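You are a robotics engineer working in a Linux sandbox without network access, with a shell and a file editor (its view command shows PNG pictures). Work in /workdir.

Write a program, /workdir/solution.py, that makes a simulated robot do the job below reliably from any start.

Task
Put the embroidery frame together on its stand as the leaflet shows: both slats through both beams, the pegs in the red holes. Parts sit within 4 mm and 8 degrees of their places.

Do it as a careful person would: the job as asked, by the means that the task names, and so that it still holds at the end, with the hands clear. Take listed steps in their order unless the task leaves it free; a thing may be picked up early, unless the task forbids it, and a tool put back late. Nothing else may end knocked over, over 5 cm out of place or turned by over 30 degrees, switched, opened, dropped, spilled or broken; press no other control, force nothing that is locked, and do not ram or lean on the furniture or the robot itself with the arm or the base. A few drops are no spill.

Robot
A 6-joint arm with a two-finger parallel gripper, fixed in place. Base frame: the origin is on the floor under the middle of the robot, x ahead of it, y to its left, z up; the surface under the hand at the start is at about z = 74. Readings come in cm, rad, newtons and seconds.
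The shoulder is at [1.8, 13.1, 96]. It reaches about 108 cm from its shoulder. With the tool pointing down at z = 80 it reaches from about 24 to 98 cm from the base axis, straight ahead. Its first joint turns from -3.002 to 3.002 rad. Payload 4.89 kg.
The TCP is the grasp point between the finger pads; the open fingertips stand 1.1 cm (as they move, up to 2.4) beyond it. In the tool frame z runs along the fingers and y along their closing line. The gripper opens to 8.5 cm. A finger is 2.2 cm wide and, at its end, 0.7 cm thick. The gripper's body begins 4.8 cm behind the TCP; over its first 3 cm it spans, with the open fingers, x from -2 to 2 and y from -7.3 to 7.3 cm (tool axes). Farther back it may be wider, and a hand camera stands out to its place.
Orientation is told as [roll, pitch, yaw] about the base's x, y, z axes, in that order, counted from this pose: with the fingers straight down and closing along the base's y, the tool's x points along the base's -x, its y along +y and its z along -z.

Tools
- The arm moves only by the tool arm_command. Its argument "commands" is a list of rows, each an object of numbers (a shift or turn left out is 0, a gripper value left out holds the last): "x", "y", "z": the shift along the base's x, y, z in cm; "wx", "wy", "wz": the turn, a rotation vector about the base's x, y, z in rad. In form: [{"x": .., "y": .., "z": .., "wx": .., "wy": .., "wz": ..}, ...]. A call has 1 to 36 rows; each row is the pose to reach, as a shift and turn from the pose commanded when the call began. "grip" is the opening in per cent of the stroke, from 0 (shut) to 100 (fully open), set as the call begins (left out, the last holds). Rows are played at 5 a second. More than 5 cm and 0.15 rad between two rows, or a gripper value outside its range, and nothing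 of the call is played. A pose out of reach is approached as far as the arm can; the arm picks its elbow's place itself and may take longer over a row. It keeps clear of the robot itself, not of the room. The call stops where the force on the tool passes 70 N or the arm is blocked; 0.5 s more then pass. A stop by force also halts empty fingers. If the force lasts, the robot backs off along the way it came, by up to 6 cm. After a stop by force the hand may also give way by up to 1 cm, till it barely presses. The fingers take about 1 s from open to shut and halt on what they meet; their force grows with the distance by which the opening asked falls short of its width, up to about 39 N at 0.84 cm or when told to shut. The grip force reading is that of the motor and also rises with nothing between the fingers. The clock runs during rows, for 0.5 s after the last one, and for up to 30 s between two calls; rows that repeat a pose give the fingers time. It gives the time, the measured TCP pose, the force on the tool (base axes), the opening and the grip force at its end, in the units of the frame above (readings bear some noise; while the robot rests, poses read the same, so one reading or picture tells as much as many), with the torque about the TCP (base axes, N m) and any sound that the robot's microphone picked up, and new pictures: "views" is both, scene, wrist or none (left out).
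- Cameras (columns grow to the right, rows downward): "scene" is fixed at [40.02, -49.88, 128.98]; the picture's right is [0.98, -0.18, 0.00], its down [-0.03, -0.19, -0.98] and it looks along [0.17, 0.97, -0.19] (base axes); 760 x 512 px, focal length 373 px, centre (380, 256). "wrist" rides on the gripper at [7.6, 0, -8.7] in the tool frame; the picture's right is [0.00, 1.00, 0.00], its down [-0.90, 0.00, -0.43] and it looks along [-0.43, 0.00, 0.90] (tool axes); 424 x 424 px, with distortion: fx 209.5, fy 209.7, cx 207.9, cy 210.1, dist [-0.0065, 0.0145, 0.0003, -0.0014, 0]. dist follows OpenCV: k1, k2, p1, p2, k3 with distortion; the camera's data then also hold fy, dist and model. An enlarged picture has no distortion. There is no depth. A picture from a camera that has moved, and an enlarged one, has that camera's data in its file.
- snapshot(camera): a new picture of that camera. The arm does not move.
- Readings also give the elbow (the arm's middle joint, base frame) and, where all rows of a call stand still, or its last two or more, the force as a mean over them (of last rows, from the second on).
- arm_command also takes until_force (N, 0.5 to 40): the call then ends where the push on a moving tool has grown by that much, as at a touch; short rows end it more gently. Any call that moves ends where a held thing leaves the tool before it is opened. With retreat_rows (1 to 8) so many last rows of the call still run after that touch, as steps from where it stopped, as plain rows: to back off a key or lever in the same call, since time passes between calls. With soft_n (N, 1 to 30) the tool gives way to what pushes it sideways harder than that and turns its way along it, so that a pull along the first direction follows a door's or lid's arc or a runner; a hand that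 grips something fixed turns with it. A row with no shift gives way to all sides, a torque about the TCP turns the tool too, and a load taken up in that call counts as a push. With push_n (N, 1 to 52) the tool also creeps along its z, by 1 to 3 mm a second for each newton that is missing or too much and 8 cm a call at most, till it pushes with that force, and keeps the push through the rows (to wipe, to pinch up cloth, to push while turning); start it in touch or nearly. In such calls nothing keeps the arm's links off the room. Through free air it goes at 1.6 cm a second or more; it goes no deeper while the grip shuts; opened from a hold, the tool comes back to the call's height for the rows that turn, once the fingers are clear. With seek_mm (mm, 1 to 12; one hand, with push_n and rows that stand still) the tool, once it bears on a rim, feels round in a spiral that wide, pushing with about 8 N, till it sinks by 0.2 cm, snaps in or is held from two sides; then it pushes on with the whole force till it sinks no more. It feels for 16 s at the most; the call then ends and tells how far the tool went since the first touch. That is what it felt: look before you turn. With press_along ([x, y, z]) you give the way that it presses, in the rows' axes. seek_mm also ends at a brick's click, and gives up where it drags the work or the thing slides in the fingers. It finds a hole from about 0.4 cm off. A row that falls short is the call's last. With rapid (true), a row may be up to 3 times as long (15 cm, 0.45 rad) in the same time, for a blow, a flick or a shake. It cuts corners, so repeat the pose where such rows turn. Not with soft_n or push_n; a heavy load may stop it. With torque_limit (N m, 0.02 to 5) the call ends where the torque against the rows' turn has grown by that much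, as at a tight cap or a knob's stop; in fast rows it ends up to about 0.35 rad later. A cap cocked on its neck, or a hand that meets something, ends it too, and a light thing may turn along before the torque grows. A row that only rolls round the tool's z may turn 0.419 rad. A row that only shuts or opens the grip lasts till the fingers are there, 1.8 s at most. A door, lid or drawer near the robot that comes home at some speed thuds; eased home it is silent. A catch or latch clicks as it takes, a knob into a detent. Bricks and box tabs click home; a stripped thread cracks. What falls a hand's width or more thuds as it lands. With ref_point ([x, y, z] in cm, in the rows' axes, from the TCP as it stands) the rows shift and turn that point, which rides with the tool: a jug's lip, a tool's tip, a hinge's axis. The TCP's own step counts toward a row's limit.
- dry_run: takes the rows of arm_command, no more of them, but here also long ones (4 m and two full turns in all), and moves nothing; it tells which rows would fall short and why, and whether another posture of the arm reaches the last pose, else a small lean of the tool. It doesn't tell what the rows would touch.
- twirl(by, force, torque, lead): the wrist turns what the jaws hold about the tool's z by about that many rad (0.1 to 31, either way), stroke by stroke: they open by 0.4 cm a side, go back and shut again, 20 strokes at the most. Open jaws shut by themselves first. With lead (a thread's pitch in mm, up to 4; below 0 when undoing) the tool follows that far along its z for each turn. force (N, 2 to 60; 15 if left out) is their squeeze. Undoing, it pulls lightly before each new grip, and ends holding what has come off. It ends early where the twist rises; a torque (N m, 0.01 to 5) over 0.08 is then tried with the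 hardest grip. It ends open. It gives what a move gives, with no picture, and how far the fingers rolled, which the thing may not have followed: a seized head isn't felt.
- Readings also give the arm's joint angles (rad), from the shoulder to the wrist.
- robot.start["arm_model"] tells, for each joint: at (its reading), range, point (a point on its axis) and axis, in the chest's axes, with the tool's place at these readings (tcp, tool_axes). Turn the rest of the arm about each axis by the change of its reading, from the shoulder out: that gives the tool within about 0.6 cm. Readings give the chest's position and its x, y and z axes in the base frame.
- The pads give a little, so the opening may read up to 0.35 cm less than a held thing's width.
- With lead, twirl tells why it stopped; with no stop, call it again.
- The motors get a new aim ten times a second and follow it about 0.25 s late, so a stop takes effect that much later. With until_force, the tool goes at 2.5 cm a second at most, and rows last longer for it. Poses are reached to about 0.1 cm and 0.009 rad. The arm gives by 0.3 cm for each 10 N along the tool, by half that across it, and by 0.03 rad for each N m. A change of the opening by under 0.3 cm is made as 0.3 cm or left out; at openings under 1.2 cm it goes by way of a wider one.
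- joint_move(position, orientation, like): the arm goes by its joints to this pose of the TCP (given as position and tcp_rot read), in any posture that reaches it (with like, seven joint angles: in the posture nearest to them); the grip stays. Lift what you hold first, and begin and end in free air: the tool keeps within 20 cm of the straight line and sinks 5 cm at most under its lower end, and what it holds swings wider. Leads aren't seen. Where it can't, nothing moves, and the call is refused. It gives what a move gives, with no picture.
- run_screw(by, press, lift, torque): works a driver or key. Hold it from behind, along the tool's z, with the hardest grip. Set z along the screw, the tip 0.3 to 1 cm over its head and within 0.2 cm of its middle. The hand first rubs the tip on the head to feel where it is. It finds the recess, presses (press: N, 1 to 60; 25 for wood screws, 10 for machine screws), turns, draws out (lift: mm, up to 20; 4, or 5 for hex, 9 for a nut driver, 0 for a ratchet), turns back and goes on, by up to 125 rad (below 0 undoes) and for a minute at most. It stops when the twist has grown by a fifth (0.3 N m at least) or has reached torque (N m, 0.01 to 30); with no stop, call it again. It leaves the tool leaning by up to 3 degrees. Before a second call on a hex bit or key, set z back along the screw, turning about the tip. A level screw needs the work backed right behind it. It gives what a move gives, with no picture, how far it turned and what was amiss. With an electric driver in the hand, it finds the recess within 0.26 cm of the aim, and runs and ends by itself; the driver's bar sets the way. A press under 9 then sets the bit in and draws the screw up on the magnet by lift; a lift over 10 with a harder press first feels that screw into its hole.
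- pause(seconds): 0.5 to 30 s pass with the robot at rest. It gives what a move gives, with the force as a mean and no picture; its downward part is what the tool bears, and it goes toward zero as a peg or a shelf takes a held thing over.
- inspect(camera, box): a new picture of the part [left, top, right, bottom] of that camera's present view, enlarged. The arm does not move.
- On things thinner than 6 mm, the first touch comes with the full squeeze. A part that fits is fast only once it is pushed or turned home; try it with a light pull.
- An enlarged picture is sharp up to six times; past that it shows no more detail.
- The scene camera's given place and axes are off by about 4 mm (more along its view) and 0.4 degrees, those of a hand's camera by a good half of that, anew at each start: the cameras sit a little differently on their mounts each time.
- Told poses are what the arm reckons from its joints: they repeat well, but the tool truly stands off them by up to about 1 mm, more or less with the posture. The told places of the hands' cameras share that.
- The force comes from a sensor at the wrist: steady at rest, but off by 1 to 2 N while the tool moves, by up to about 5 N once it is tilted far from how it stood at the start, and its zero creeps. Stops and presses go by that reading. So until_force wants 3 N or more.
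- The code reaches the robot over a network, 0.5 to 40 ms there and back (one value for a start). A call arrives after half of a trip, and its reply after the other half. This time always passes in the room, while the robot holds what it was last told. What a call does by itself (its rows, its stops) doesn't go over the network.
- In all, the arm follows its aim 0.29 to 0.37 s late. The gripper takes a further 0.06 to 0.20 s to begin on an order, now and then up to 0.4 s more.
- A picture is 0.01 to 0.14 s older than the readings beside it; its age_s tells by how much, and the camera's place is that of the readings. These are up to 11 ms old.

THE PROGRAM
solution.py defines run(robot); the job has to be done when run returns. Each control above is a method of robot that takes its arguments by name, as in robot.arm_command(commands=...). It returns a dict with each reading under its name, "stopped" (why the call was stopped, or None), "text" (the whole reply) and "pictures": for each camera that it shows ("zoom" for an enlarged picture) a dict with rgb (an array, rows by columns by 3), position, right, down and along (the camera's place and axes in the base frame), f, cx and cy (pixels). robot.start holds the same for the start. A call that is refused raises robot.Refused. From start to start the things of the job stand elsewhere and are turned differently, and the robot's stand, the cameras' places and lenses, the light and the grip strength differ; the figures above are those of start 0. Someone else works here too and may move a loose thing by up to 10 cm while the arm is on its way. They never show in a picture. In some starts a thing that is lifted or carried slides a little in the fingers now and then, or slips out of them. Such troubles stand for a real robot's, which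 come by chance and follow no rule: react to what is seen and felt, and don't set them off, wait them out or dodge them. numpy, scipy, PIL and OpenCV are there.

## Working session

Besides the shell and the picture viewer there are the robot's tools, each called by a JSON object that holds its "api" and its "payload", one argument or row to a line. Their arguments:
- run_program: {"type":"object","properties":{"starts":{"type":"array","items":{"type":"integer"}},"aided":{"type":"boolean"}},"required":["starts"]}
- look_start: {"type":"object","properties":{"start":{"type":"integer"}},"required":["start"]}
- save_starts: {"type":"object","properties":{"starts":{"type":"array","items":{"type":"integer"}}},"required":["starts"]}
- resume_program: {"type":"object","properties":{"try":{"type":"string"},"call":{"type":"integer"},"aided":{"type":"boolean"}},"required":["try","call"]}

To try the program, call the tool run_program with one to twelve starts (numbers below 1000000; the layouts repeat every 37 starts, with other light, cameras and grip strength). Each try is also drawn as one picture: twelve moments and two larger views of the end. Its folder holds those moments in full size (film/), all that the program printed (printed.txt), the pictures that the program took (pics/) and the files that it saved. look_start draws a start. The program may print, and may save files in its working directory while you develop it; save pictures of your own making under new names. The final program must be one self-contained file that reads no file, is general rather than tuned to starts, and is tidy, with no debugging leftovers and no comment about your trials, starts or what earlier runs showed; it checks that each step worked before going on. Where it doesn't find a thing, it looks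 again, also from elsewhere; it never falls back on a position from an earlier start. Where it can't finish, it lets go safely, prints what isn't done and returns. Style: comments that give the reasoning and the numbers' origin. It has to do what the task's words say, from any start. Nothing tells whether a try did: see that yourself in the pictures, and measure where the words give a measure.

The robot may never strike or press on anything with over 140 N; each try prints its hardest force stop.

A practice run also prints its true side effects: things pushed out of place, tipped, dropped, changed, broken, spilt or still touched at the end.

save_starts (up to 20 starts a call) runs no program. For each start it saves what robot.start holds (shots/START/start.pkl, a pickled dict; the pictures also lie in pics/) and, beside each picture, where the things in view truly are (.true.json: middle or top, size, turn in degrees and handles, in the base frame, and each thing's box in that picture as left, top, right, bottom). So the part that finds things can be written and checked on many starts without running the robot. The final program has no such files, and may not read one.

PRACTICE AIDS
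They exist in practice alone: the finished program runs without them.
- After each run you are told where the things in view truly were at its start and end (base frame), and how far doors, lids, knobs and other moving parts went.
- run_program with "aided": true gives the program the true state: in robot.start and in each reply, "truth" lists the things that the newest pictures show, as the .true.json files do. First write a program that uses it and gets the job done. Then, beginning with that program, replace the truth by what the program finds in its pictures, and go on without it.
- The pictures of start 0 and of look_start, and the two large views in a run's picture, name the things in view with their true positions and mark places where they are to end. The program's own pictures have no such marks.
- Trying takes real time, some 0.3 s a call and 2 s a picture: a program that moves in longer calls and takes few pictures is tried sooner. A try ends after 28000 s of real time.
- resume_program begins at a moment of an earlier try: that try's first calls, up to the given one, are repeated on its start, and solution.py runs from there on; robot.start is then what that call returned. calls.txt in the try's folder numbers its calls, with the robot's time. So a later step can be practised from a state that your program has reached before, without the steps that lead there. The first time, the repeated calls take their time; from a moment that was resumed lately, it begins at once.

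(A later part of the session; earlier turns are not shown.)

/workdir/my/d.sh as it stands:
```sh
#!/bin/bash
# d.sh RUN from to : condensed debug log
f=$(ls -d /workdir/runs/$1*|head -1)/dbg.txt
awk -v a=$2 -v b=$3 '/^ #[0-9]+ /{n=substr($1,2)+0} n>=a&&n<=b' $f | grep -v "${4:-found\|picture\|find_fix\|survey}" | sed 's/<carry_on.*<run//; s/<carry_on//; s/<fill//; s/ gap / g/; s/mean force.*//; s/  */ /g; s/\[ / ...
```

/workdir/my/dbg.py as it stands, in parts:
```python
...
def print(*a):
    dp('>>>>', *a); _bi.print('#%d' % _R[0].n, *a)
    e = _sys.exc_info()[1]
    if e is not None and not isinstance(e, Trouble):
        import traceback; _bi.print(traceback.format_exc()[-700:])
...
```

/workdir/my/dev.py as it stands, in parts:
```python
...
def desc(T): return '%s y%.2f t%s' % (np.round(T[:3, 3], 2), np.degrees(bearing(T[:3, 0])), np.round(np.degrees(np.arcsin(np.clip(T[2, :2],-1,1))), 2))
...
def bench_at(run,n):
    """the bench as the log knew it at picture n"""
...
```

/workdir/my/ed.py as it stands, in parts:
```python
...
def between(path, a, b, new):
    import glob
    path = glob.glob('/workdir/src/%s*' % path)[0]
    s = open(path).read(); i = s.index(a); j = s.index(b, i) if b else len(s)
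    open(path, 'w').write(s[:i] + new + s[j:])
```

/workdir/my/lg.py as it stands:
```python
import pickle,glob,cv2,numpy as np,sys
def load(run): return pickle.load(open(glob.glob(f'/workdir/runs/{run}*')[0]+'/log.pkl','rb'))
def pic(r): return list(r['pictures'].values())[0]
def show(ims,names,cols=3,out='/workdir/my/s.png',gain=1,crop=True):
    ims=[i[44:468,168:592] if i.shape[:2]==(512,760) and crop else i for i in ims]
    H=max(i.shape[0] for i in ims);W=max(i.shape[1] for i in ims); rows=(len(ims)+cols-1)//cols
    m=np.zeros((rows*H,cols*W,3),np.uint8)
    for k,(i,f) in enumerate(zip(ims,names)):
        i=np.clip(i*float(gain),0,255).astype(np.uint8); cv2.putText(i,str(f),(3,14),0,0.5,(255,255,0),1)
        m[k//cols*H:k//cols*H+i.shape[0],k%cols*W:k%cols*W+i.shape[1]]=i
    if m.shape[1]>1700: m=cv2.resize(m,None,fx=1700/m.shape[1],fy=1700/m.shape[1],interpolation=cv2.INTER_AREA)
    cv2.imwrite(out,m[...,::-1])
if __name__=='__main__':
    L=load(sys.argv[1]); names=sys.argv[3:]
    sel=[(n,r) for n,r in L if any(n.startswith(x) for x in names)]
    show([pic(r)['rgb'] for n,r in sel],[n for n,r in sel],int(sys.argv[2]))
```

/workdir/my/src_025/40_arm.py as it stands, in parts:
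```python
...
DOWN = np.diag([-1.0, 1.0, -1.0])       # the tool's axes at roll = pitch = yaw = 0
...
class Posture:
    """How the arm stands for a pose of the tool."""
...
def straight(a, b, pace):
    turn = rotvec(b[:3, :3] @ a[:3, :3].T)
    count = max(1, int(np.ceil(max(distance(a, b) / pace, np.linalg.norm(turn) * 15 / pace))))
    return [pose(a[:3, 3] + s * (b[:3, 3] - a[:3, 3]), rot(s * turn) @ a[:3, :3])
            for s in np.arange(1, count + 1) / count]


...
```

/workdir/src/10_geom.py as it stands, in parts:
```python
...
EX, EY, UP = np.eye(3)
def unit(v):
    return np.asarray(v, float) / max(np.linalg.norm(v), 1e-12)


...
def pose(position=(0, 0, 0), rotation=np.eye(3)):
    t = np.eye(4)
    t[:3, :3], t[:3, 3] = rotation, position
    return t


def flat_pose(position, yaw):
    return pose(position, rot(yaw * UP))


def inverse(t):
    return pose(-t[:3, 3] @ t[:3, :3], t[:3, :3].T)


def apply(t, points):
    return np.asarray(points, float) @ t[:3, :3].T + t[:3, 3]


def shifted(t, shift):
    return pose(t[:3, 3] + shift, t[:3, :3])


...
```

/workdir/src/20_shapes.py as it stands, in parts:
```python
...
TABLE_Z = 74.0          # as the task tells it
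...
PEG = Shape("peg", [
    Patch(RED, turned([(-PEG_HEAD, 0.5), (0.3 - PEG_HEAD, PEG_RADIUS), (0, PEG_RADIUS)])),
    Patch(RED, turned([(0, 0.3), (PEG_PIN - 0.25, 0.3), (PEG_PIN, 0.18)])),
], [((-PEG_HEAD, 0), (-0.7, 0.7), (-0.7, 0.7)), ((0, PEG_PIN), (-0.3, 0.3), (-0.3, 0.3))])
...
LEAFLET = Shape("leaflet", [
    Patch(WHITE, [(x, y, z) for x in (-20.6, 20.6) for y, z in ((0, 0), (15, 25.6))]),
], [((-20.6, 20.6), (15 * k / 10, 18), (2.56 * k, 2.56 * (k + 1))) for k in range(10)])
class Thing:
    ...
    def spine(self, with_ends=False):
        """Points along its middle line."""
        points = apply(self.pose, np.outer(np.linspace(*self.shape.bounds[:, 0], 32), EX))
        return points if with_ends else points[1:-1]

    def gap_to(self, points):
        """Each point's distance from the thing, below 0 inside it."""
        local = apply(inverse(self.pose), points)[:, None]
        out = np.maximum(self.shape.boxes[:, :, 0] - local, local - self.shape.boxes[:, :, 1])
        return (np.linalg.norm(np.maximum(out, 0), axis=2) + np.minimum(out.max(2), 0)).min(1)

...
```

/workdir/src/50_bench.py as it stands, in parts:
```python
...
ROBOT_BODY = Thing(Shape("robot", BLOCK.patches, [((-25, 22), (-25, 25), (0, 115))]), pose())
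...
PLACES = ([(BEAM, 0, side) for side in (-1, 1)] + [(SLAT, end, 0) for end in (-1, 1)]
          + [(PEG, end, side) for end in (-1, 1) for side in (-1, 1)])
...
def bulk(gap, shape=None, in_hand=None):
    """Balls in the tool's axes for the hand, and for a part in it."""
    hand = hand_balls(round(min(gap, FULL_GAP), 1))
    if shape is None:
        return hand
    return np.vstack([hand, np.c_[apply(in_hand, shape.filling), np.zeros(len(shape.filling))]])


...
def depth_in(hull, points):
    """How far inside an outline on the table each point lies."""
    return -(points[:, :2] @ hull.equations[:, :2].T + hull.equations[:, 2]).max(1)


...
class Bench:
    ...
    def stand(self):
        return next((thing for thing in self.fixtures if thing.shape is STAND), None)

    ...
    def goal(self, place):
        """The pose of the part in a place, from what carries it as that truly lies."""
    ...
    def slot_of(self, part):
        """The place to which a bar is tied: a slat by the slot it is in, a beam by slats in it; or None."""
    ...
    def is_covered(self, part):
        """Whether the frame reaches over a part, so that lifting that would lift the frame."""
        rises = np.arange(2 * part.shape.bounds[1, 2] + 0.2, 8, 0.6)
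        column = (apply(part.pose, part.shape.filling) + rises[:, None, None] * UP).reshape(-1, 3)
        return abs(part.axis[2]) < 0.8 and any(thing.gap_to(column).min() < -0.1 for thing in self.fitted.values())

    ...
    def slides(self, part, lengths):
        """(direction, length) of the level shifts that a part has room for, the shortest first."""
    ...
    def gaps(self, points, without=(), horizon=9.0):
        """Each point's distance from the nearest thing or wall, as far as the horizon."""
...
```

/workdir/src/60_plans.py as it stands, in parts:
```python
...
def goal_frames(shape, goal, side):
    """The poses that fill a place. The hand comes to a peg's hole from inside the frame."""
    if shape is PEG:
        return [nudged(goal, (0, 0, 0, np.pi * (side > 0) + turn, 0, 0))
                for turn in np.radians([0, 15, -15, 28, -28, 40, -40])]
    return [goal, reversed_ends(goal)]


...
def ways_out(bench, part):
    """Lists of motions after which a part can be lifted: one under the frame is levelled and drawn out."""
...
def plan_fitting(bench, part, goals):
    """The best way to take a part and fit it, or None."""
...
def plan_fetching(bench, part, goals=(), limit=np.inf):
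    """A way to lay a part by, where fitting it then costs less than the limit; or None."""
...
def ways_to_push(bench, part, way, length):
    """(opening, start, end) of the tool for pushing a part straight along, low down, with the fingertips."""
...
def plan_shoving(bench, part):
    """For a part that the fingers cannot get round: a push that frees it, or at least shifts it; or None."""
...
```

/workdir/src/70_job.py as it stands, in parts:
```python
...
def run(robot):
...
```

```bash
cd /workdir && cat src/10_geom.py src/20_shapes.py; cat my/dev.py; cat my/t14.py
```

```text
"""Put the embroidery frame together on its stand, in the leaflet's order.

1. Both beams go into the stand's cradles, blue strip up.
2. Each slat is pushed through both beams, till it stands out evenly.
3. The four pegs go into the red holes.

Everything is found with the hand's camera: its colours tell what a thing is, and its
outline, matched to the edges in the picture, tells how it lies. Grips and ways are
chosen against a model of the hand and of all that was seen, and near anything the arm
moves so that it stops at a touch. A part is measured before the fingers close and again
before it is fitted, and the whole frame is measured after each part. When something is
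not as expected, as after a slip or when somebody has moved a thing, the hand is emptied,
the table is surveyed anew, and the job goes on from what is seen then.
"""

import collections
import contextlib
import functools
import itertools

import cv2
import numpy as np
from scipy.ndimage import gaussian_filter1d
from scipy.spatial import ConvexHull
from scipy.spatial.transform import Rotation

# ----------------------------------------------------------------------------
# Geometry. Lengths are cm, angles rad, and a pose is a 4 x 4 matrix.
# ----------------------------------------------------------------------------

EX, EY, UP = np.eye(3)


def unit(v):
    return np.asarray(v, float) / max(np.linalg.norm(v), 1e-12)


def heading(angle):
    return np.array([np.cos(angle), np.sin(angle), 0.0])


def bearing(v):
    return np.arctan2(v[1], v[0])


def rot(rotvec):
    return cv2.Rodrigues(np.asarray(rotvec, float))[0]


def rotvec(matrix):
    return Rotation.from_matrix(matrix[:3, :3]).as_rotvec()


def pose(position=(0, 0, 0), rotation=np.eye(3)):
    t = np.eye(4)
    t[:3, :3], t[:3, 3] = rotation, position
    return t


def flat_pose(position, yaw):
    return pose(position, rot(yaw * UP))


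def inverse(t):
    return pose(-t[:3, 3] @ t[:3, :3], t[:3, :3].T)


def apply(t, points):
    return np.asarray(points, float) @ t[:3, :3].T + t[:3, 3]


def shifted(t, shift):
    return pose(t[:3, 3] + shift, t[:3, :3])


def nudged(t, step):
    """The pose after a shift and a turn (six numbers) in its own axes."""
    return t @ pose(step[:3], rot(step[3:]))


def swung(t, centre, turn):
    """The pose after a turn (a rotation vector) about a point."""
    return pose(centre, rot(turn)) @ shifted(t, -centre)


def reversed_ends(t):
    """The same place for a bar whose two ends are alike."""
    return t @ np.diag([-1.0, -1.0, 1.0, 1.0])


def wrapped(angle):
    return (angle + np.pi) % (2 * np.pi) - np.pi


def turn_between(a, b):
    """The shortest rotation that takes direction a to direction b."""
    axis = np.cross(a, b)
    return rot(unit(axis) * np.arctan2(np.linalg.norm(axis), np.dot(a, b)))


def distance(a, b):
    return np.linalg.norm(a[:3, 3] - b[:3, 3])


def angle_between(a, b):
    return np.linalg.norm(rotvec(a[:3, :3].T @ b[:3, :3]))


def corners(box):
    """A box is ((x0, x1), (y0, y1), (z0, z1))."""
    return np.array(list(itertools.product(*box)), float)


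def lattice(ends, spacing):
    """Points that fill a solid with eight corners, listed in the order of corners()."""
    cube = np.reshape(ends, (2, 2, 2, 3))
    shares = [np.linspace(0, 1, 1 + max(1, int(np.ceil(
        np.linalg.norm(np.diff(cube, axis=k), axis=3).max() / spacing)))) for k in range(3)]
    return np.einsum("ai,bj,ck,ijkn->abcn", *[np.c_[1 - s, s] for s in shares], cube).reshape(-1, 3)


# ----------------------------------------------------------------------------
# The kit. All sizes were measured in enlarged pictures of the hand camera.
# ----------------------------------------------------------------------------

OTHER, GREEN, WOOD, BROWN, RED, BLUE, WHITE, HAND = range(8)

TABLE_Z = 74.0          # as the task tells it
BEAM_HALF = np.array([13.0, 1.5, 1.55])
SLAT_HALF = np.array([15.0, 1.3, 0.4])
CRADLE_Y = 8.45         # the beams lie this far to either side of the stand's middle
CRADLE_FLOOR = 4.0      # above the table; the cradles' walls are 1.2 higher
CRADLE_WALL = 1.2
BEAM_TOP = CRADLE_FLOOR + 2 * BEAM_HALF[2]
SLOT_X = 8.1            # slots from the beam's middle, at half its height
SLOT_FLOOR = CRADLE_FLOOR + BEAM_HALF[2] - SLAT_HALF[2]
RING_X = 6.2            # red holes from the slat's middle
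PEG_RADIUS = 0.7
PEG_HEAD = 3.0
PEG_PIN = 1.6


class Patch:
    """A convex piece of one colour; its outline is what a picture is matched to."""

    def __init__(self, colour, points, rounding=0.0, painted=False):
        self.colour, self.points = colour, np.asarray(points, float)
        self.rounding = rounding    # radius of its edges, around the points
        self.painted = painted      # lies on the top face and shows from above only


class Shape:
    """How a kind of thing looks (patches) and what room it takes (boxes)."""

    def __init__(self, name, patches, boxes):
        self.name, self.patches, self.boxes = name, patches, np.array(boxes, float)
        self.colour = patches[0].colour
        self.filling = np.vstack([lattice(corners(box), 0.8) for box in self.boxes])
        self.bounds = np.array([self.boxes[:, :, 0].min(0), self.boxes[:, :, 1].max(0)])


def circle(radius, count=40):
    return radius * np.array([heading(a) for a in np.arange(count) * 2 * np.pi / count])


def rounded_box(colour, box, radius):
    return Patch(colour, corners(np.array(box) + [radius, -radius]), radius)


def bar(stations):
    """Corners of cross sections (x, half width, half height) along a bar."""
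    return np.vstack([corners(((x,), (-w, w), (-h, h))) for x, w, h in stations])


def turned(stations):
    """Points on circles (x, radius) about the x axis."""
    return np.vstack([np.roll(circle(r), 1, axis=1) + x * EX for x, r in stations])


def centred(half):
    return [(-h, h) for h in half]


# Long things run along their x. Sections in between keep an outline whole when
# one end of a held bar lies behind the camera.
BEAM = Shape("beam", [
    Patch(WOOD, bar([(x, *BEAM_HALF[1:]) for x in np.linspace(-13, 13, 5)])),
    Patch(BLUE, corners(((-6, 6), (-1, 1), (BEAM_HALF[2] + 0.05,))), painted=True),
], [centred(BEAM_HALF)])

SLAT = Shape("slat", [
    Patch(WOOD, bar([(x, *SLAT_HALF[1:]) for x in np.linspace(-13.8, 13.8, 7)]
                    + [(x, 0.95, 0.22) for x in (-15, 15)])),
    *[Patch(RED, circle(0.94) + (x, 0, 0.41), painted=True) for x in (-RING_X, RING_X)],
], [centred(SLAT_HALF)])

# A bar that was dropped may come to lie on the wrong side. A slat has its rings on both faces.
TOPPLED_BEAM, SLAT_ON_EDGE = (
    Shape(name, [Patch(WOOD, shape.patches[0].points[:, [0, 2, 1]])], shape.boxes[:, [0, 2, 1]])
    for name, shape in (("toppled beam", BEAM), ("slat on edge", SLAT)))
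RIGHTED = {TOPPLED_BEAM: BEAM, SLAT_ON_EDGE: SLAT}

# A peg's origin is at its shoulder, and its pin points along x.
PEG = Shape("peg", [
    Patch(RED, turned([(-PEG_HEAD, 0.5), (0.3 - PEG_HEAD, PEG_RADIUS), (0, PEG_RADIUS)])),
    Patch(RED, turned([(0, 0.3), (PEG_PIN - 0.25, 0.3), (PEG_PIN, 0.18)])),
], [((-PEG_HEAD, 0), (-0.7, 0.7), (-0.7, 0.7)), ((0, PEG_PIN), (-0.3, 0.3), (-0.3, 0.3))])

# The things below have their origin on the table. The beams run along the stand's x.
STAND_PLATE = ((-14.83, 14.83), (-11.5, 11.5), (0, 2.0))
STAND_POSTS = [(sorted((11.15 * a, 14.17 * a)), (y - 2.55, y + 2.55), (2.0, CRADLE_FLOOR + CRADLE_WALL))
               for a in (-1, 1) for y in (-CRADLE_Y, CRADLE_Y)]
STAND = Shape("stand", [rounded_box(BROWN, STAND_PLATE, 0.3)]
              + [rounded_box(BROWN, post, 0.05) for post in STAND_POSTS],
              [STAND_PLATE] + STAND_POSTS)

BLOCK_BOX = ((-10, 10), (-2.5, 2.5), (0, 2))
BLOCK = Shape("peg block", [rounded_box(BROWN, BLOCK_BOX, 0.02)], [BLOCK_BOX])

REST_BOXES = [((-10, 10), (-7.5, 7.5), (0, 0.9))] + [
    ((x - 0.45, x + 0.45), (-7.3, 7.3), (0.9, 1.9)) for x in (-7.9, 7.9)]
REST = Shape("slat rest", [rounded_box(BROWN, box, 0.05) for box in REST_BOXES], REST_BOXES)

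# The leaflet leans back by 30 degrees from its front edge (x); y points to its back.
LEAFLET = Shape("leaflet", [
    Patch(WHITE, [(x, y, z) for x in (-20.6, 20.6) for y, z in ((0, 0), (15, 25.6))]),
], [((-20.6, 20.6), (15 * k / 10, 18), (2.56 * k, 2.56 * (k + 1))) for k in range(10)])


class Thing:
    def __init__(self, shape, place, slack=None):
        self.shape, self.pose = shape, place
        self.slack = slack              # the ways in which its pose is open to doubt
        self.share = 0.0                # how much of its outline matched when it was found
        self.sharpness = 0.0            # and with how many pixels a cm it was seen

    @property
    def position(self):
        return self.pose[:3, 3]

    @property
    def axis(self):
        return self.pose[:3, 0]

    @property
    def kind(self):
        return RIGHTED.get(self.shape, self.shape)

    def spine(self, with_ends=False):
        """Points along its middle line."""
        points = apply(self.pose, np.outer(np.linspace(*self.shape.bounds[:, 0], 32), EX))
        return points if with_ends else points[1:-1]

    def gap_to(self, points):
        """Each point's distance from the thing, below 0 inside it."""
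        local = apply(inverse(self.pose), points)[:, None]
        out = np.maximum(self.shape.boxes[:, :, 0] - local, local - self.shape.boxes[:, :, 1])
        return (np.linalg.norm(np.maximum(out, 0), axis=2) + np.minimum(out.max(2), 0)).min(1)

    def entry(self, eye, points):
        """How far along the ray from the eye (1 at its point) the thing begins; inf if missed."""
        start = apply(inverse(self.pose), eye)
        rays = apply(inverse(self.pose), points) - start + 1e-9
        faces = (self.shape.boxes - start[:, None]) / rays[:, None, :, None]
        near, far = faces.min(3).max(2), faces.max(3).min(2)
        return np.where((near < far) & (near > 0), near, np.inf).min(1)


# ----------------------------------------------------------------------------
# The hand, in the tool's axes: the maker's figures, and the rest from pictures.
# ----------------------------------------------------------------------------

FULL_GAP = 8.53
# Where the camera is said to sit; Job.calibrate finds how far it truly is from there.
CAMERA = pose((7.576, 0, -8.718),
              np.array([[0, 1, 0], unit([-0.903, 0, -0.43]), unit([-0.43, 0, 0.903])]).T)


def fingertip(gap):
    """How far the tips stand beyond the TCP: the fingers swing on 5.7 cm links."""
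    return np.sqrt(5.715 ** 2 - (gap / 2 - 0.5) ** 2) - 3.25


def hand_pieces(gap):
    """The eight corners of each convex piece of both fingers and the palm."""
    tip, pad = fingertip(gap), gap / 2
    sections = [corners(((-half, half), (inner, outer), (z,))) for z, half, inner, outer in (
        (tip, 1.1, pad, pad + 0.7), (tip - 1.0, 1.1, pad, pad + 1.3),
        (tip - 3.7, 1.1, pad, pad + 1.3), (tip - 4.0, 2.0, pad, pad + 1.7),
        (tip - 5.6, 2.0, 0.7 * pad, pad + 3.2), (-8.0, 2.0, 0.5, 6.2 + 0.13 * gap))]
    finger = [np.vstack(pair) for pair in zip(sections, sections[1:])]
    palm = corners(((-2.0, 2.0), (-3.0, 3.0), (-5.0, -9.5)))
    return finger + [piece * (1, -1, 1) for piece in finger] + [palm]


@functools.lru_cache(maxsize=None)
def hand_balls(gap):
    """Balls (x, y, z, radius) that stand for the hand; the fingers' ends are drawn finely."""
    groups = [(lattice(piece, 0.45), 0.0) if piece[:, 2].min() > fingertip(gap) - 3.8
              else (lattice(piece, 1.6), 0.3) for piece in hand_pieces(gap)]
    groups += [
        (apply(CAMERA, lattice(corners(((-1.2, 1.2), (-1.2, 1.2), (-2.4, 0))), 1.2)), 0.3),
        (np.linspace((8.1, 0, -9.8), (3.5, 0, -14), 5), 1.2),                       # its strut
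        (lattice(corners(((-5.4, -3), (-2.2, 2.2), (-12.3, -8.3))), 1.4), 0.3),     # plug box
        (circle(3.75, 20) - 8.5 * UP, 0.3),
        (np.outer([-12.5, -15, -18, -21], UP), 4.6),
    ]
    return np.vstack([np.c_[points, np.full(len(points), radius)] for points, radius in groups])


import sys,glob,pickle; sys.path.insert(0,'/workdir/my')
from lg import show
def lib(upto='99'):
    return ''.join(open(f).read() for f in sorted(glob.glob('/workdir/src/[0-9]*.py')) if f.split('/')[-1][:2]<=upto)
exec(compile(lib(),'lib','exec'))
np.set_printoptions(suppress=True,linewidth=200)
SH={s.name:s for s in (BEAM,SLAT,PEG,STAND,BLOCK,REST,LEAFLET,*RIGHTED)}
def folder(run): return sorted(glob.glob(f'/workdir/runs/{run}' if '_' in run else f'/workdir/runs/{run}*'))[0]
def load(run): return pickle.load(open(folder(run)+'/log.pkl','rb'))
def things_of(r): return [Thing(SH[n],p) for n,p in r['things'] if n in SH]
def mkview(r,lens=None,things=None):
    if lens is None: lens=Lens(r['seat']); lens.balance=r['balance']
    v=View(r['picture'],lens,r['carrier'],r['gap'],things_of(r) if things is None else things); v.rec=r; return v
PAL=np.array([[90,90,90],[0,140,0],[240,200,100],[110,60,20],[255,0,0],[0,0,255],[255,255,255],[0,0,0]],np.uint8)
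def draw(v,things,reach=0.1,lab=False):
    im=PAL[v.labels].copy() if lab else np.clip(v.rgb*1.3,0,255).astype(np.uint8)
    if not lab: im[v.labels==HAND]=im[v.labels==HAND]//2+np.array([30,0,40],np.uint8)
    for t in things:
        s=outline_samples(v,t)
        if not s or not len(s[0]): continue
        own,at,n,r,c=s; sc=v.f/np.linalg.norm(t.position-v.camera[:3,3]); off=find_edges(v,at,n,c,max(1.5,reach*sc))
        for a,o in zip(at,off): cv2.circle(im,(int(a[0]*16),int(a[1]*16)),12,(255,0,255) if np.isnan(o) else (0,255,255) if abs(o)<max(1.2,.06*sc) else (255,255,0),-1,cv2.LINE_AA,4)
    return im
def desc(T): return '%s y%.2f t%s' % (np.round(T[:3, 3], 2), np.degrees(bearing(T[:3, 0])), np.round(np.degrees(np.arcsin(np.clip(T[2, :2],-1,1))), 2))
def d6(T): return '%s %s' % (np.round(T[:3, 3], 2), np.round(np.degrees(rotvec(T)), 2))
def bench_at(run,n):
    """the bench as the log knew it at picture n"""
    log=load(run); b=Bench(); b.map_table([mkview(r) for r in log if r['where'].startswith('survey') and r['n']<=n][-12:])
    r=[r for r in log if r['n']<=n][-1]
    for t in things_of(r):
        t.share=0.9; t.slack=RESTING
        if t.shape in (STAND,REST,BLOCK,LEAFLET): b.fixtures.append(t); continue
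        pl=[p for p in PLACES if p[0] is t.shape and p not in b.fitted and distance(b.goal(p),t.pose)<0.35]
        if pl: b.fitted[pl[0]]=t
        else: b.loose.append(t)
    return b
# offline: shove / fetch plans for awkward cases
import sys; sys.argv=sys.argv[:1]+['-1']
exec(open('t4.py').read().split('for s in map')[0])
def hd2(b,p):
    gap,s,e=p; st=inverse(b.stand.pose)
    return 'shove gap%.0f z%s from %s by %s'%(gap,np.round(st[:3,:3]@s[:3,2],1),np.round(apply(st,s[:3,3]),1),np.round(st[:3,:3]@(e-s)[:3,3],1))
def case(b,part,place,name):
    t0=time.time(); goals=goal_frames(place[0],b.goal(place),place[2])
    p=plan_fitting(b,part,goals); f=None if p else plan_fetching(b,part,goals); s=None if p or f else plan_shoving(b,part)
    print(name,'fit '+hd(p) if p else 'fetch '+hd(f)+' w%.1f'%f.hold.width if f else hd2(b,s) if s else 'NOTHING','%.0fs'%(time.time()-t0),flush=True)
b=bench_of(2); B=[p for p in b.loose if p.shape is BEAM]
B[0].pose=flat_pose((44.6,69.5,75.55),D(45)); B[1].pose=flat_pose((43.4,74.5,75.55),D(44))
case(b,B[0],PLACES[0],'beams'); case(b,B[1],PLACES[0],'beams')
b=bench_of(11)
if b.stand.axis@(b.stand.position-SHOULDER)<0: b.stand.pose=reversed_ends(b.stand.pose)
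b.loose=[]
for pl in PLACES[:7]: b.fitted[pl]=Thing(pl[0],b.goal(pl))
peg=Thing(PEG,pose()); b.loose=[peg]
for x,y,z,a in ((0,0,2,0),(0,0,2,90),(8.1,0,2,90),(-8.1,1,2,90),(8.1,0,2,0),(6,2,2,45),(0,8.45,2,0),(0,-8.45,2,0),(0,8.45,2,90),(0,6.3,2,0),(0,10.6,2,0),(12,0,2,90),(12,5.1,2,0),(10.4,8.4,2,90),(0,12.25,0,0),(8.1,13,0,0),(8.1,13.5,0,90),(15.55,0,0,90),(4,5,2,30)):
    peg.pose=b.stand.pose@flat_pose((x,y,z+0.7),D(a))@pose(0.7*EX); case(b,peg,PLACES[7],str((x,y,a)))
```

```bash
cd /workdir/my && cat > t26.py <<'E'
from dev import *
b=bench_at('028_start108',381); print([(t.shape.name,desc(t.pose)) for t in b.things])
peg=[t for t in b.loose if t.kind is PEG]
for p in peg:
    print('in stand', desc(inverse(b.stand.pose)@p.pose), 'covered', b.is_covered(p), 'slot', b.slot_of(p))
    print('table depth', depth_in(b.table,p.spine()).min())
    body=apply(p.pose,p.shape.filling)+0.2*UP
    print('gap now', b.gaps(body,[p]).min())
    for way,l in b.slides(p,(1.2,2.2,3.5,6,10)):
        print(np.round(b.stand.pose[:3,:3].T@way,2),l,len(list(ways_to_push(b,p,way,l))))
    print(len(ways_out(b,p)))
for t in b.things: print(t.shape.name, desc(inverse(b.stand.pose)@t.pose))
E
python t26.py; bash d.sh 028_start108 360 385 | cut -c1-220 | head -60
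```

```text
[('stand', '[56.8  56.84 74.  ] y44.70 t[-0.  0.]'), ('leaflet', '[79.09 75.47 74.  ] y-41.55 t[-0.  0.]'), ('peg block', '[31.68 83.75 74.  ] y45.08 t[-0. -0.]'), ('slat rest', '[79.95 31.74 74.  ] y116.12 t[0. 0.]'), ('beam', '[62.74 50.83 79.55] y44.71 t[-0.  0.]'), ('beam', '[50.74 62.84 79.55] y44.62 t[-0.  0.]'), ('slat', '[51.02 51.18 79.55] y134.89 t[-0. -0.]'), ('slat', '[62.55 62.38 79.55] y134.82 t[-0. -0.]'), ('peg', '[55.5  46.85 79.95] y-43.99 t[-90.  -0.]'), ('peg', '[46.7  55.55 79.95] y-39.86 t[-90.  -0.]'), ('peg', '[66.87 57.99 79.95] y-44.45 t[-90.  -0.]'), ('peg', '[43.39 60.7  74.7 ] y-120.65 t[0. 0.]')]
in stand [-6.82 12.17  0.7 ] y-165.35 t[-0.  0.] covered True slot None
table depth 13.506613398579304
gap now -0.02548438876643111
[0.97 0.25 0.  ] 1.2 0
[0.51 0.86 0.  ] 1.2 0
[-0.25  0.97 -0.  ] 1.2 0
[-0.86  0.51 -0.  ] 1.2 0
[0.97 0.25 0.  ] 2.2 0
[0.51 0.86 0.  ] 2.2 0
[-0.25  0.97 -0.  ] 2.2 0
[-0.86  0.51 -0.  ] 2.2 0
[0.97 0.25 0.  ] 3.5 0
[0.51 0.86 0.  ] 3.5 0
[-0.25  0.97 -0.  ] 3.5 0
[-0.86  0.51 -0.  ] 3.5 0
[0.97 0.25 0.  ] 6 0
[0.51 0.86 0.  ] 6 0
[-0.25  0.97 -0.  ] 6 0
[-0.86  0.51 -0.  ] 6 0
[0.97 0.25 0.  ] 10 0
[0.51 0.86 0.  ] 10 0
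[-0.25  0.97 -0.  ] 10 0
[-0.86  0.51 -0.  ] 10 0
4
stand [0. 0. 0.] y-0.00 t[-0. -0.]
leaflet [28.94 -2.44  0.  ] y-86.25 t[0. 0.]
peg block [ 1.08 36.8   0.  ] y0.38 t[ 0. -0.]
slat rest [ -1.21 -34.13   0.  ] y71.42 t[ 0. -0.]
beam [-0.01 -8.45  5.55] y0.01 t[-0. -0.]
beam [-0.09  8.53  5.55] y-0.08 t[-0. -0.]
slat [-8.09  0.04  5.55] y90.18 t[-0. -0.]
slat [ 7.98 -0.11  5.55] y90.12 t[-0. -0.]
peg [-7.96 -6.19  5.95] y-11.66 t[-90.  -0.]
peg [-8.09  6.19  5.95] y-11.59 t[-90.  -0.]
peg [ 7.97 -6.27  5.95] y-13.29 t[-90.  -0.]
peg [-6.82 12.17  0.7 ] y-165.35 t[-0.  0.]
 fit measure peg q0.91 [36.84 74.16 74.7 ] y134.99 t[0 0] moved [-0.04 0.02 0 ] [0. 0 -1.11]
 #361 t857 close_on<take<work_on r2 [38.92, 72.17, 76.67] g1.35 F[-0.8, -0.3, -0.3] 
 in hand off [-0.05 0.01 0.02] [-0.08 -0.03 -1.2 ]
 #362 t862 rise<travel<set_peg r22 [38.87, 72.15, 87.17] g1.35 F[-0.6, -0.3, -0.9] 
 #363 t868 travel<set_peg<work_on r24 [65.53, 59.47, 88.94] g1.35 F[-0.4, -1.4, 0.9] 
 #364 t870 bring<set_peg<work_on r9 [65.54, 59.46, 85.29] g1.35 F[-0.5, -1.4, 1.0] 
 fit measure peg q1.00 [66.86 57.99 82.41] y-136.51 t[-88.52 1.48] moved [0. 0.03 0 ] [0. 0 1.47]
 #366 t871 bring<set_peg<work_on r2 [65.5, 59.43, 84.97] g1.35 F[-0.4, -1.1, 1.1] 
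 #367 t874 bring<set_peg<work_on r26 [65.49, 59.45, 84.09] g1.35 F[-0.2, -1.2, 1.7] row 13: TOUCH
 #368 t876 set_peg<work_on<advance r3 [65.42, 59.52, 84.09] g1.35 F[-0.2, -1.4, 1.1] 
 #369 t879 set_peg<work_on<advance r15 [65.39, 59.51, 82.87] g1.35 F[-0.1, -1.3, 2.0] row 15: TOUCH
 #370 t881 release<work_on<advance r2 [65.39, 59.5, 82.87] g2.39 F[-0.6, -1.4, 0.9] 
 #371 t883 rise<travel<look r8 [65.37, 59.49, 86.06] g2.39 F[-0.4, -1.5, 0.4] 
 #372 t888 travel<look<check_frame r22 [55.52, 55.43, 102.95] g8.53 F[0.1, -0.8, 0.2] 
 fit check_frame stand q0.73 [56.82 56.81 74. ] y44.72 t[0 0] moved [-0.01 -0.03 0 ] [0 0 0.03]
 #374 t892 travel<look<check_frame r15 [62.49, 52.53, 102.01] g8.53 F[-0.4, -0.2, 0.4] 
 fit check_frame stand q0.70 [56.8 56.84 74. ] y44.70 t[0 0] moved [0.01 0.04 0 ] [0. 0 -0.02]
 fit sits_in beam q0.86 [62.75 50.83 79.59] y44.72 t[-0.11 -0.48] moved [-0.01 -0.01 0.04] [-0.48 0.11 0.02]
 fit sits_in beam q0.89 [62.74 50.83 79.55] y44.71 t[0 0] moved [-0.01 0 0. ] [0 0 0.01]
 fit sits_in beam q0.93 [50.75 62.85 79.51] y44.74 t[-0.22 -1.47] moved [-0.08 0.07 -0.04] [-1.47 0.22 0.03]
 fit sits_in beam q0.92 [50.74 62.84 79.55] y44.62 t[0 0] moved [-0.01 0.01 0 ] [0 0 -0.08]
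 fit sits_in slat q0.93 [51.01 51.18 79.51] y134.89 t[-0.08 0.19] moved [0.01 -0.05 -0.04] [0.19 0.08 -0.06]
 fit sits_in slat q0.94 [51.02 51.18 79.55] y134.89 t[0 0] moved [0 -0.01 0 ] [0 0 -0.07]
 fit sits_in slat q0.97 [62.57 62.45 79.36] y134.83 t[0.19 -0.23] moved [-0.1 0 -0.19] [-0.23 -0.19 -0.12]
 fit sits_in slat q0.93 [62.55 62.38 79.55] y134.82 t[0 0] moved [-0.04 0.06 0 ] [0 0 -0.13]
 fit sits_in peg q0.82 [55.45 46.87 79.78] y72.65 t[-88.94 -0.94] moved [0.17 -0.1 0.02] [-0.04 -0.5 -0.94]
 fit sits_in peg q0.81 [55.5 46.85 79.95] y-43.99 t[-90. 0] moved [0. -0.01 -0.05] [0 0 0]
 fit sits_in peg q0.93 [46.71 55.66 79.78] y46.34 t[-86.94 -3.06] moved [0.17 -0.11 0.02] [-0.04 -0.08 -3.06]
 fit sits_in peg q0.94 [46.7 55.55 79.95] y-39.86 t[-90. 0] moved [0. 0.09 -0.07] [0 0 0]
 fit sits_in peg q0.97 [66.91 58.06 79.68] y38.70 t[-89.71 -0.29] moved [0.27 -0.04 0.06] [0.01 0.03 -0.29]
 fit sits_in peg q0.83 [66.87 57.99 79.95] y-44.45 t[-90. 0] moved [0. 0.07 -0.02] [0. 0 0]
 fit sits_in peg q0.00 [58.18 66.78 79.95] y-44.03 t[-90. 0] moved [0. 0 0.] [0. 0 0.]
 #376 t898 travel<look<scan r18 [44.98, 63.4, 89.53] g8.53 F[-0.1, -1.1, 0.9] 
 fit look_closely peg q0.84 [43.39 60.7 74.7 ] y-120.65 t[0. 0] moved [0 0 0.] [0. 0 0.01]
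 #378 t901 travel<look<look_closely r13 [38.27, 66.18, 87.87] g8.53 F[0.0, -1.2, 1.1] 
 #380 t907 travel<look<look_closely r24 [50.76, 58.91, 87.83] g8.53 F[-0.3, -0.4, 0.7] 
 fit look_closely peg q0.88 [43.41 60.67 74.7 ] y-120.11 t[0 0] moved [0.02 0.03 0 ] [0. 0 0.53]
>>>> Looking again, for no peg is to be had.
```

```bash
cd /workdir/my && rm -rf src_028 && cp -r ../src src_028 && nproc && cat > t27.py <<'E'
# offline: can a dropped peg be got at, in up to four steps?
from dev import *
import time, multiprocessing as mp
D=np.radians
base=bench_at('028_start108',381)
place=[p for p in PLACES if p not in base.fitted][0]
def chain(c):
    x,y,z,a=c
    b=base; b.misses=[]; peg=b.loose[0]; S=b.stand.pose
    peg.pose=S@flat_pose((x,y,z+0.7),D(a))@pose(0.7*EX)
    if b.gaps(peg.spine(True),[peg]).min()<0.25 or b.gaps(peg.spine(True)[:20],[peg]).min()<0.66: return None
    goals=goal_frames(PEG,b.goal(place),place[2]); out=[]; t0=time.time()
    for k in range(4):
        p=plan_fitting(b,peg,goals)
        if p: out.append('FIT'); break
        f=plan_fetching(b,peg,goals)
        if f: out.append('FETCH w%.1f'%f.hold.width); break
        s=plan_shoving(b,peg)
        if not s: out.append('NOTHING'); break
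        gap,st,e=s; way=unit((e-st)[:3,3]); b.misses.append(st)
        # move the peg till the hand is clear of it
        for h in straight(st,e,0.2):
            pts=apply(h,bulk(gap)[:,:3])
            while peg.gap_to(pts).min()<0: peg.pose=shifted(peg.pose,0.1*way)
        out.append('shove g%.0f z%s ->%s'%(gap,np.round(S[:3,:3].T@st[:3,2],1),np.round(apply(inverse(S),apply(peg.pose,-0.7*EX))[:2],1)))
    else: out.append('NOTHING')
    return '%s %s %.0fs'%(c,' | '.join(out),time.time()-t0)
if __name__=='__main__':
    which=sys.argv[1]
    if which=='edge':
        cs=[(x,s*y,0,s*a) for s in (1,-1) for x in (-13,-11,-9.5,-8,-6.15,-4.5,-2,1,5,8,11) for y,a in ((12.22,0),(12.22,180),(12.36,-165),(12.36,-15))]
    elif which=='plate':
        r=np.random.default_rng(0); cs=[(round(r.uniform(-13,13),1),round(r.uniform(-10,10),1),2,int(r.uniform(-180,180))) for _ in range(90)]
    elif which=='near':
        r=np.random.default_rng(1); cs=[(round(r.uniform(-13,13),1),round(r.choice([-1,1])*r.uniform(12.5,16),1),0,int(r.uniform(-180,180))) for _ in range(70)]
    with mp.Pool() as p:
        res=[r for r in p.map(chain,cs,1) if r]
    for r in res:
        if len(sys.argv)>2 or 'NOTHING' in r: print(r)
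    print(sum('NOTHING' in r for r in res),'of',len(res),'without a way; shoves',sum('shove' in r for r in res))
E
export OMP_NUM_THREADS=1 OPENBLAS_NUM_THREADS=1; time timeout 550 python t27.py edge
```

```text
2
real	9m10.039s
user	0m1.534s
sys	0m0.236s
```

```bash
cd /workdir/my && pkill -f t27.py; export OMP_NUM_THREADS=1 OPENBLAS_NUM_THREADS=1; cat > t27b.py <<'E'
from t27 import *
import cProfile,pstats
cProfile.run("print(chain((-6.15,12.36,0,-165)))",'/tmp/p'); pstats.Stats('/tmp/p').sort_stats('cumtime').print_stats(16)
print(chain((1,12.22,0,0)))
E
time timeout 300 python t27b.py | cut -c1-170
```

```text
(-6.15, 12.36, 0, -165) NOTHING 27s
Thu Dec 24 22:12:27 2026    /tmp/p

         5009819 function calls (5009679 primitive calls) in 27.473 seconds

   Ordered by: cumulative time
   List reduced from 185 to 16 due to restriction <16>

   ncalls  tottime  percall  cumtime  percall filename:lineno(function)
        1    0.000    0.000   27.473   27.473 {built-in method builtins.exec}
        1    0.000    0.000   27.473   27.473 <string>:1(<module>)
        1    0.000    0.000   27.472   27.472 /workdir/my/t27.py:7(chain)
        1    0.001    0.001   17.571   17.571 lib:1576(plan_shoving)
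      189    0.001    0.000   17.471    0.092 {built-in method builtins.next}
       20    0.365    0.018   17.470    0.874 lib:1553(ways_to_push)
     3264    0.037    0.000   14.525    0.004 lib:1287(room_along)
     3573    0.121    0.000   14.486    0.004 lib:1279(room)
    86435    3.837    0.000   13.519    0.000 lib:254(gap_to)
     5718    2.300    0.000   12.550    0.002 lib:1268(gaps)
        1    0.011    0.011    9.693    9.693 lib:1538(plan_fetching)
      713    0.039    0.000    9.569    0.013 lib:1475(ways_to_take)
     2064    0.034    0.000    8.897    0.004 lib:1296(room_down)
   383026    7.836    0.000    7.836    0.000 {method 'reduce' of 'numpy.ufunc' objects}
    92737    0.105    0.000    3.932    0.000 {method 'max' of 'numpy.ndarray' objects}


(1, 12.22, 0, 0) shove g0 z[ 0.  -0.2 -1. ] ->[ 6.9 12.2] | shove g0 z[ 0.5 -0.2 -0.9] ->[ 9.  12.2] | NOTHING 54s
real	1m23.946s
user	1m21.299s
sys	0m0.314s
```

```bash
cd /workdir && cat src/40_arm.py; grep -n "\.gaps(" src/*.py; cd my; python - <<'E'
from dev import *
print(len(bulk(0)),len(bulk(8.5)),len(Posture(pose((50,50,80),DOWN)).balls))
E
```

```text
# ----------------------------------------------------------------------------
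# The arm
# ----------------------------------------------------------------------------

# Sizes and joint ranges are those that robot.start["arm_model"] tells.
SHOULDER = np.array([6.0, 0.0, 96.0])   # on the first joint's axis
ARM_LENGTH = 42.5 + 39.2
ARM_FOLDED = 14.0
SIDE_OFFSET = 13.4
WRIST_LINK = 10.0
HAND_LENGTH = 24.2
ROLL_RANGE = 2.98                       # of the last joint's 3.054
DOWN = np.diag([-1.0, 1.0, -1.0])       # the tool's axes at roll = pitch = yaw = 0

MAX_ROWS = 36
ROW_TURN = 0.12                         # a row may turn by 0.15 rad and shift by 5 cm
# Paces in cm a row. A stop comes a good row late, and the arm takes 7 N for each
# mm of that, so where a touch is expected it creeps.
BRISK, GUARDED, CREEP = 4.0, 0.5, 0.12
TOUCH = 4.0                             # N; clear of the sensor's 1 to 2 N of drift


class Trouble(Exception):
    """A step did not go as expected. The job looks again and goes on from what it sees."""


class Posture:
    """How the arm stands for a pose of the tool."""

    def __init__(self, tool):
        fingers = tool[:3, 2]
        wrist = tool[:3, 3] - HAND_LENGTH * fingers
        radius = max(np.hypot(*(wrist - SHOULDER)[:2]), SIDE_OFFSET)
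        side = heading(bearing(wrist - SHOULDER) - np.arcsin(SIDE_OFFSET / radius) + np.pi / 2)
        link = unit(np.cross(fingers, side))
        knee = wrist - WRIST_LINK * link
        forearm = knee - SIDE_OFFSET * side
        stretch = np.linalg.norm(forearm - SHOULDER)
        self.roll = np.arctan2(np.cross(tool[:3, 0], link) @ fingers, -link @ tool[:3, 0])
        self.spare = min(ARM_LENGTH - stretch, stretch - 2 * ARM_FOLDED, 50 * (ROLL_RANGE - abs(self.roll)))
        joints = [wrist, (wrist + knee) / 2, knee, (knee + forearm) / 2, forearm]
        self.balls = np.c_[joints, np.full(len(joints), 6.0)]


def round_base(tool):
    """A pose as radius, bearing, height, lean (two numbers) and spin about the fingers.

    Even steps of these swing the arm round its base, and never past the last joint's stop.
    """
    out = tool[:3, 3] - SHOULDER
    rotation = rot(-bearing(out) * UP) @ tool[:3, :3]
    lean = turn_between(-UP, rotation[:, 2])
    roll = Posture(tool).roll
    spin = wrapped(bearing((lean.T @ rotation @ DOWN)[:, 0]) + roll) - roll
    return np.r_[np.hypot(*out[:2]), bearing(out), tool[2, 3], rotvec(lean)[:2], spin]


def from_base(radius, angle, height, lean_x, lean_y, spin):
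    position = SHOULDER + radius * heading(angle) + (height - SHOULDER[2]) * UP
    return pose(position, rot(angle * UP) @ rot((lean_x, lean_y, 0)) @ rot(spin * UP) @ DOWN)


def swing(a, b):
    """Poses a row apart, between two given by round_base."""
    change = np.abs(b - a)
    length = np.linalg.norm([change[0], change[1] * max(a[0], b[0]), change[2]])
    turn = np.hypot(*change[3:5]) + change[1] + change[5]
    count = int(np.ceil(max(length / BRISK, turn / ROW_TURN)))
    return [from_base(*(a + (b - a) * (k + 1) / count)) for k in range(count)]


def straight(a, b, pace):
    turn = rotvec(b[:3, :3] @ a[:3, :3].T)
    count = max(1, int(np.ceil(max(distance(a, b) / pace, np.linalg.norm(turn) * 15 / pace))))
    return [pose(a[:3, 3] + s * (b[:3, 3] - a[:3, 3]), rot(s * turn) @ a[:3, :3])
            for s in np.arange(1, count + 1) / count]


class Arm:
    """Moves the tool, keeps track of what it holds, and takes pictures."""

    def __init__(self, robot):
        self.robot, self.lens = robot, Lens(CAMERA)
        self.held = self.in_hand = self.dropped = None
        self.opening = FULL_GAP     # how wide the fingers were last opened
        self.note(robot.start)
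        self.aim = self.pose        # the pose last commanded, which rows count from

    def note(self, reply):
        rotation = Rotation.from_euler("xyz", reply["tcp_rot"]).as_matrix() @ DOWN
        self.pose, self.gap = pose(reply["position"], rotation), reply["finger_gap"]
        if self.held:
            self.held.pose = self.pose @ self.in_hand

    def follow(self, poses, gap=None, **options):
        """Go through these poses; False if a touch or anything else ended it early."""
        poses = poses + (poses[-1:] or [self.aim])      # the tool lags by a row or two
        if gap is not None:
            options["grip"] = float(np.clip(100 * gap / 8.5, 0, 100))
            self.opening = gap or self.opening
        for first in range(0, len(poses), MAX_ROWS):
            batch, gap_before = poses[first:first + MAX_ROWS], self.gap
            moves = [np.r_[p[:3, 3] - self.aim[:3, 3], rotvec(p[:3, :3] @ self.aim[:3, :3].T)] for p in batch]
            rows = [dict(zip(("x", "y", "z", "wx", "wy", "wz"), move.tolist())) for move in moves]
            reply = self.robot.arm_command(commands=rows, **options)
            self.note(reply)
            self.aim = batch[-1]
            cut_short = reply["stopped"] or distance(self.pose, self.aim) > 0.6
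            if cut_short:
                kept_turn = angle_between(self.pose, self.aim) < 0.012
                self.aim = pose(self.pose[:3, 3], (self.aim if kept_turn else self.pose)[:3, :3])
            if self.held and self.gap < gap_before - 0.5:
                self.dropped, self.held = self.held, None
                raise Trouble(f"the {self.dropped.shape.name} slipped out of the fingers")
            if cut_short:
                return False
        return True

    def feel(self, goal, pace=GUARDED, force=TOUCH, gap=None):
        """A straight move that ends at a touch; True if nothing was met."""
        if gap is None and distance(self.aim, goal) < 0.02 and angle_between(self.aim, goal) < 0.001:
            return True
        # At speed the sensor now and then tells of a touch in free air; a true one comes again.
        return any(self.follow(straight(self.aim, goal, pace), gap, until_force=force)
                   for _ in range(1 + (pace >= GUARDED)))

    def set_gap(self, gap):
        self.follow([self.aim], gap)

    def picture(self, things, target=None, radius=None):
        """The hand camera's view without distortion: all of it, or a ball enlarged."""
        size = 424      # pixels; the focal length is about half of that
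        centre, half = np.full(2, size / 2), size / 2
        if target is not None:
            x, y, depth = apply(inverse(self.pose @ self.lens.seat), target)
            half = np.clip(size / 2 * radius / depth, size / 12 + 1, size / 2)
            centre = np.clip(centre + size / 2 * np.array([x, y]) / depth, half, size - half)
        box = np.r_[centre - half, centre + half].round().astype(int).tolist()
        picture = self.robot.inspect(camera="wrist", box=box)["pictures"]["zoom"]
        self.lens.weigh(picture["rgb"])
        return View(picture, self.lens, self.pose, self.gap, things)


src/50_bench.py:244:            if self.gaps(swept, around).min() > -0.1:
src/50_bench.py:266:        return min((self.gaps(apply(tool, balls[:, :3]), without, 7.5) - balls[:, 3]).min(),
src/50_bench.py:267:                   (self.gaps(posture.balls[:, :3], without) - posture.balls[:, 3]).min())
src/50_bench.py:325:                if (bare[cells[:, 0], cells[:, 1]].all() and self.gaps(line, [part]).min() > margin
1044 1060 5
```

```bash
cd /workdir && python - <<'E'
import sys; sys.path.insert(0,'my')
from ed import *
between('50','    def gaps(self','    def room_along','''    def gaps(self, points, without=(), horizon=9.0):
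        """Each point's distance from the nearest thing or wall, as far as the horizon (one, or one each)."""
        gaps = np.minimum(horizon, depth_in(self.fence, points))
        for thing in self.things + [ROBOT_BODY]:
            # The leaflet is thin card and only roughly measured: it gets a wider berth.
            berth, (low, high) = 1.0 * (thing.shape is LEAFLET), thing.shape.bounds[:, :, None]
            own = thing.pose[:3, :3].T @ (points - thing.position).T
            near = np.maximum(low - own, own - high).max(0) < gaps + berth
            if thing not in without and near.any():
                gaps[near] = np.minimum(gaps[near], thing.gap_to(points[near]) - berth)
        return gaps

    def room(self, tool, balls, without=(), spare=0.5):
        """The least distance of hand and wrist from anything, up to 2.5; -1 if they cannot be there."""
        posture = Posture(tool)
        centres = np.vstack([apply(tool, balls[:, :3]), posture.balls[:, :3]])
        radii = np.r_[balls[:, 3], posture.balls[:, 3]]
        if posture.spare < spare or (centres[:, 2] - radii).min() < TABLE_Z:
            return -1.0
        return (self.gaps(centres, without, radii + 2.5) - radii).min()

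''')
E
sed -n 250,285p src/50_bench.py; cat my/ed.py; cd my;  export OMP_NUM_THREADS=1 OPENBLAS_NUM_THREADS=1; time timeout 300 python t27b.py | cut -c1-170
```

```text
    def gaps(self, points, without=(), horizon=9.0):
        """Each point's distance from the nearest thing or wall, as far as the horizon (one, or one each)."""
        gaps = np.minimum(horizon, depth_in(self.fence, points))
        for thing in self.things + [ROBOT_BODY]:
            # The leaflet is thin card and only roughly measured: it gets a wider berth.
            berth, (low, high) = 1.0 * (thing.shape is LEAFLET), thing.shape.bounds[:, :, None]
            own = thing.pose[:3, :3].T @ (points - thing.position).T
            near = np.maximum(low - own, own - high).max(0) < gaps + berth
            if thing not in without and near.any():
                gaps[near] = np.minimum(gaps[near], thing.gap_to(points[near]) - berth)
        return gaps

    def room(self, tool, balls, without=(), spare=0.5):
        """The least distance of hand and wrist from anything, up to 2.5; -1 if they cannot be there."""
        posture = Posture(tool)
        centres = np.vstack([apply(tool, balls[:, :3]), posture.balls[:, :3]])
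        radii = np.r_[balls[:, 3], posture.balls[:, 3]]
        if posture.spare < spare or (centres[:, 2] - radii).min() < TABLE_Z:
            return -1.0
        return (self.gaps(centres, without, radii + 2.5) - radii).min()

    def room_along(self, tools, balls, without=(), least=0.0):
        """The least room at these poses; it is not looked into further once there is too little."""
        room = np.inf
        for tool in tools:
            room = min(room, self.room(tool, balls, without))
            if room < least:
                return -1.0
        return room

    def room_down(self, tool, balls, without=(), least=0.0):
        """The least room on the way straight down to a pose, in steps no thicker than a slat."""
        return self.room_along([tool] + straight(tool, above(tool, balls), 0.8), balls, without, least)

    def route(self, start, goal, balls, middle=None):
        """A free way between two poses above the low things: direct, higher, or drawn in; or None.
def sub(path, old, new, count=1):
    import glob
    path = glob.glob('/workdir/src/%s*' % path)[0] if len(path) == 2 else path
    s = open(path).read()
    assert s.count(old) >= 1, (path, old[:70])
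    open(path, 'w').write(s.replace(old, new, count))
def between(path, a, b, new):
    import glob
    path = glob.glob('/workdir/src/%s*' % path)[0]
    s = open(path).read(); i = s.index(a); j = s.index(b, i) if b else len(s)
    open(path, 'w').write(s[:i] + new + s[j:])
(-6.15, 12.36, 0, -165) NOTHING 16s
Thu Dec 24 22:15:17 2026    /tmp/p

         3219192 function calls (3219052 primitive calls) in 15.573 seconds

   Ordered by: cumulative time
   List reduced from 184 to 16 due to restriction <16>

   ncalls  tottime  percall  cumtime  percall filename:lineno(function)
        1    0.000    0.000   15.573   15.573 {built-in method builtins.exec}
        1    0.000    0.000   15.573   15.573 <string>:1(<module>)
        1    0.000    0.000   15.573   15.573 /workdir/my/t27.py:7(chain)
        1    0.001    0.001   10.398   10.398 lib:1578(plan_shoving)
      189    0.000    0.000   10.357    0.055 {built-in method builtins.next}
       20    0.219    0.011   10.357    0.518 lib:1555(ways_to_push)
    28339    2.165    0.000    7.590    0.000 lib:254(gap_to)
     3264    0.021    0.000    5.449    0.002 lib:1289(room_along)
     3573    0.086    0.000    5.425    0.002 lib:1280(room)
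        1    0.007    0.007    5.047    5.047 lib:1540(plan_fetching)
      713    0.025    0.000    4.975    0.007 lib:1477(ways_to_take)
   204702    4.731    0.000    4.731    0.000 {method 'reduce' of 'numpy.ufunc' objects}
     2064    0.019    0.000    4.455    0.002 lib:1298(room_down)
     2944    1.581    0.001    4.008    0.001 lib:1268(gaps)
    70139    0.058    0.000    2.722    0.000 {method 'max' of 'numpy.ndarray' objects}


(1, 12.22, 0, 0) shove g0 z[ 0.  -0.2 -1. ] ->[ 6.9 12.2] | shove g0 z[ 0.5 -0.2 -0.9] ->[ 9.  12.2] | NOTHING 40s
real	0m57.455s
user	0m56.842s
sys	0m0.178s
```

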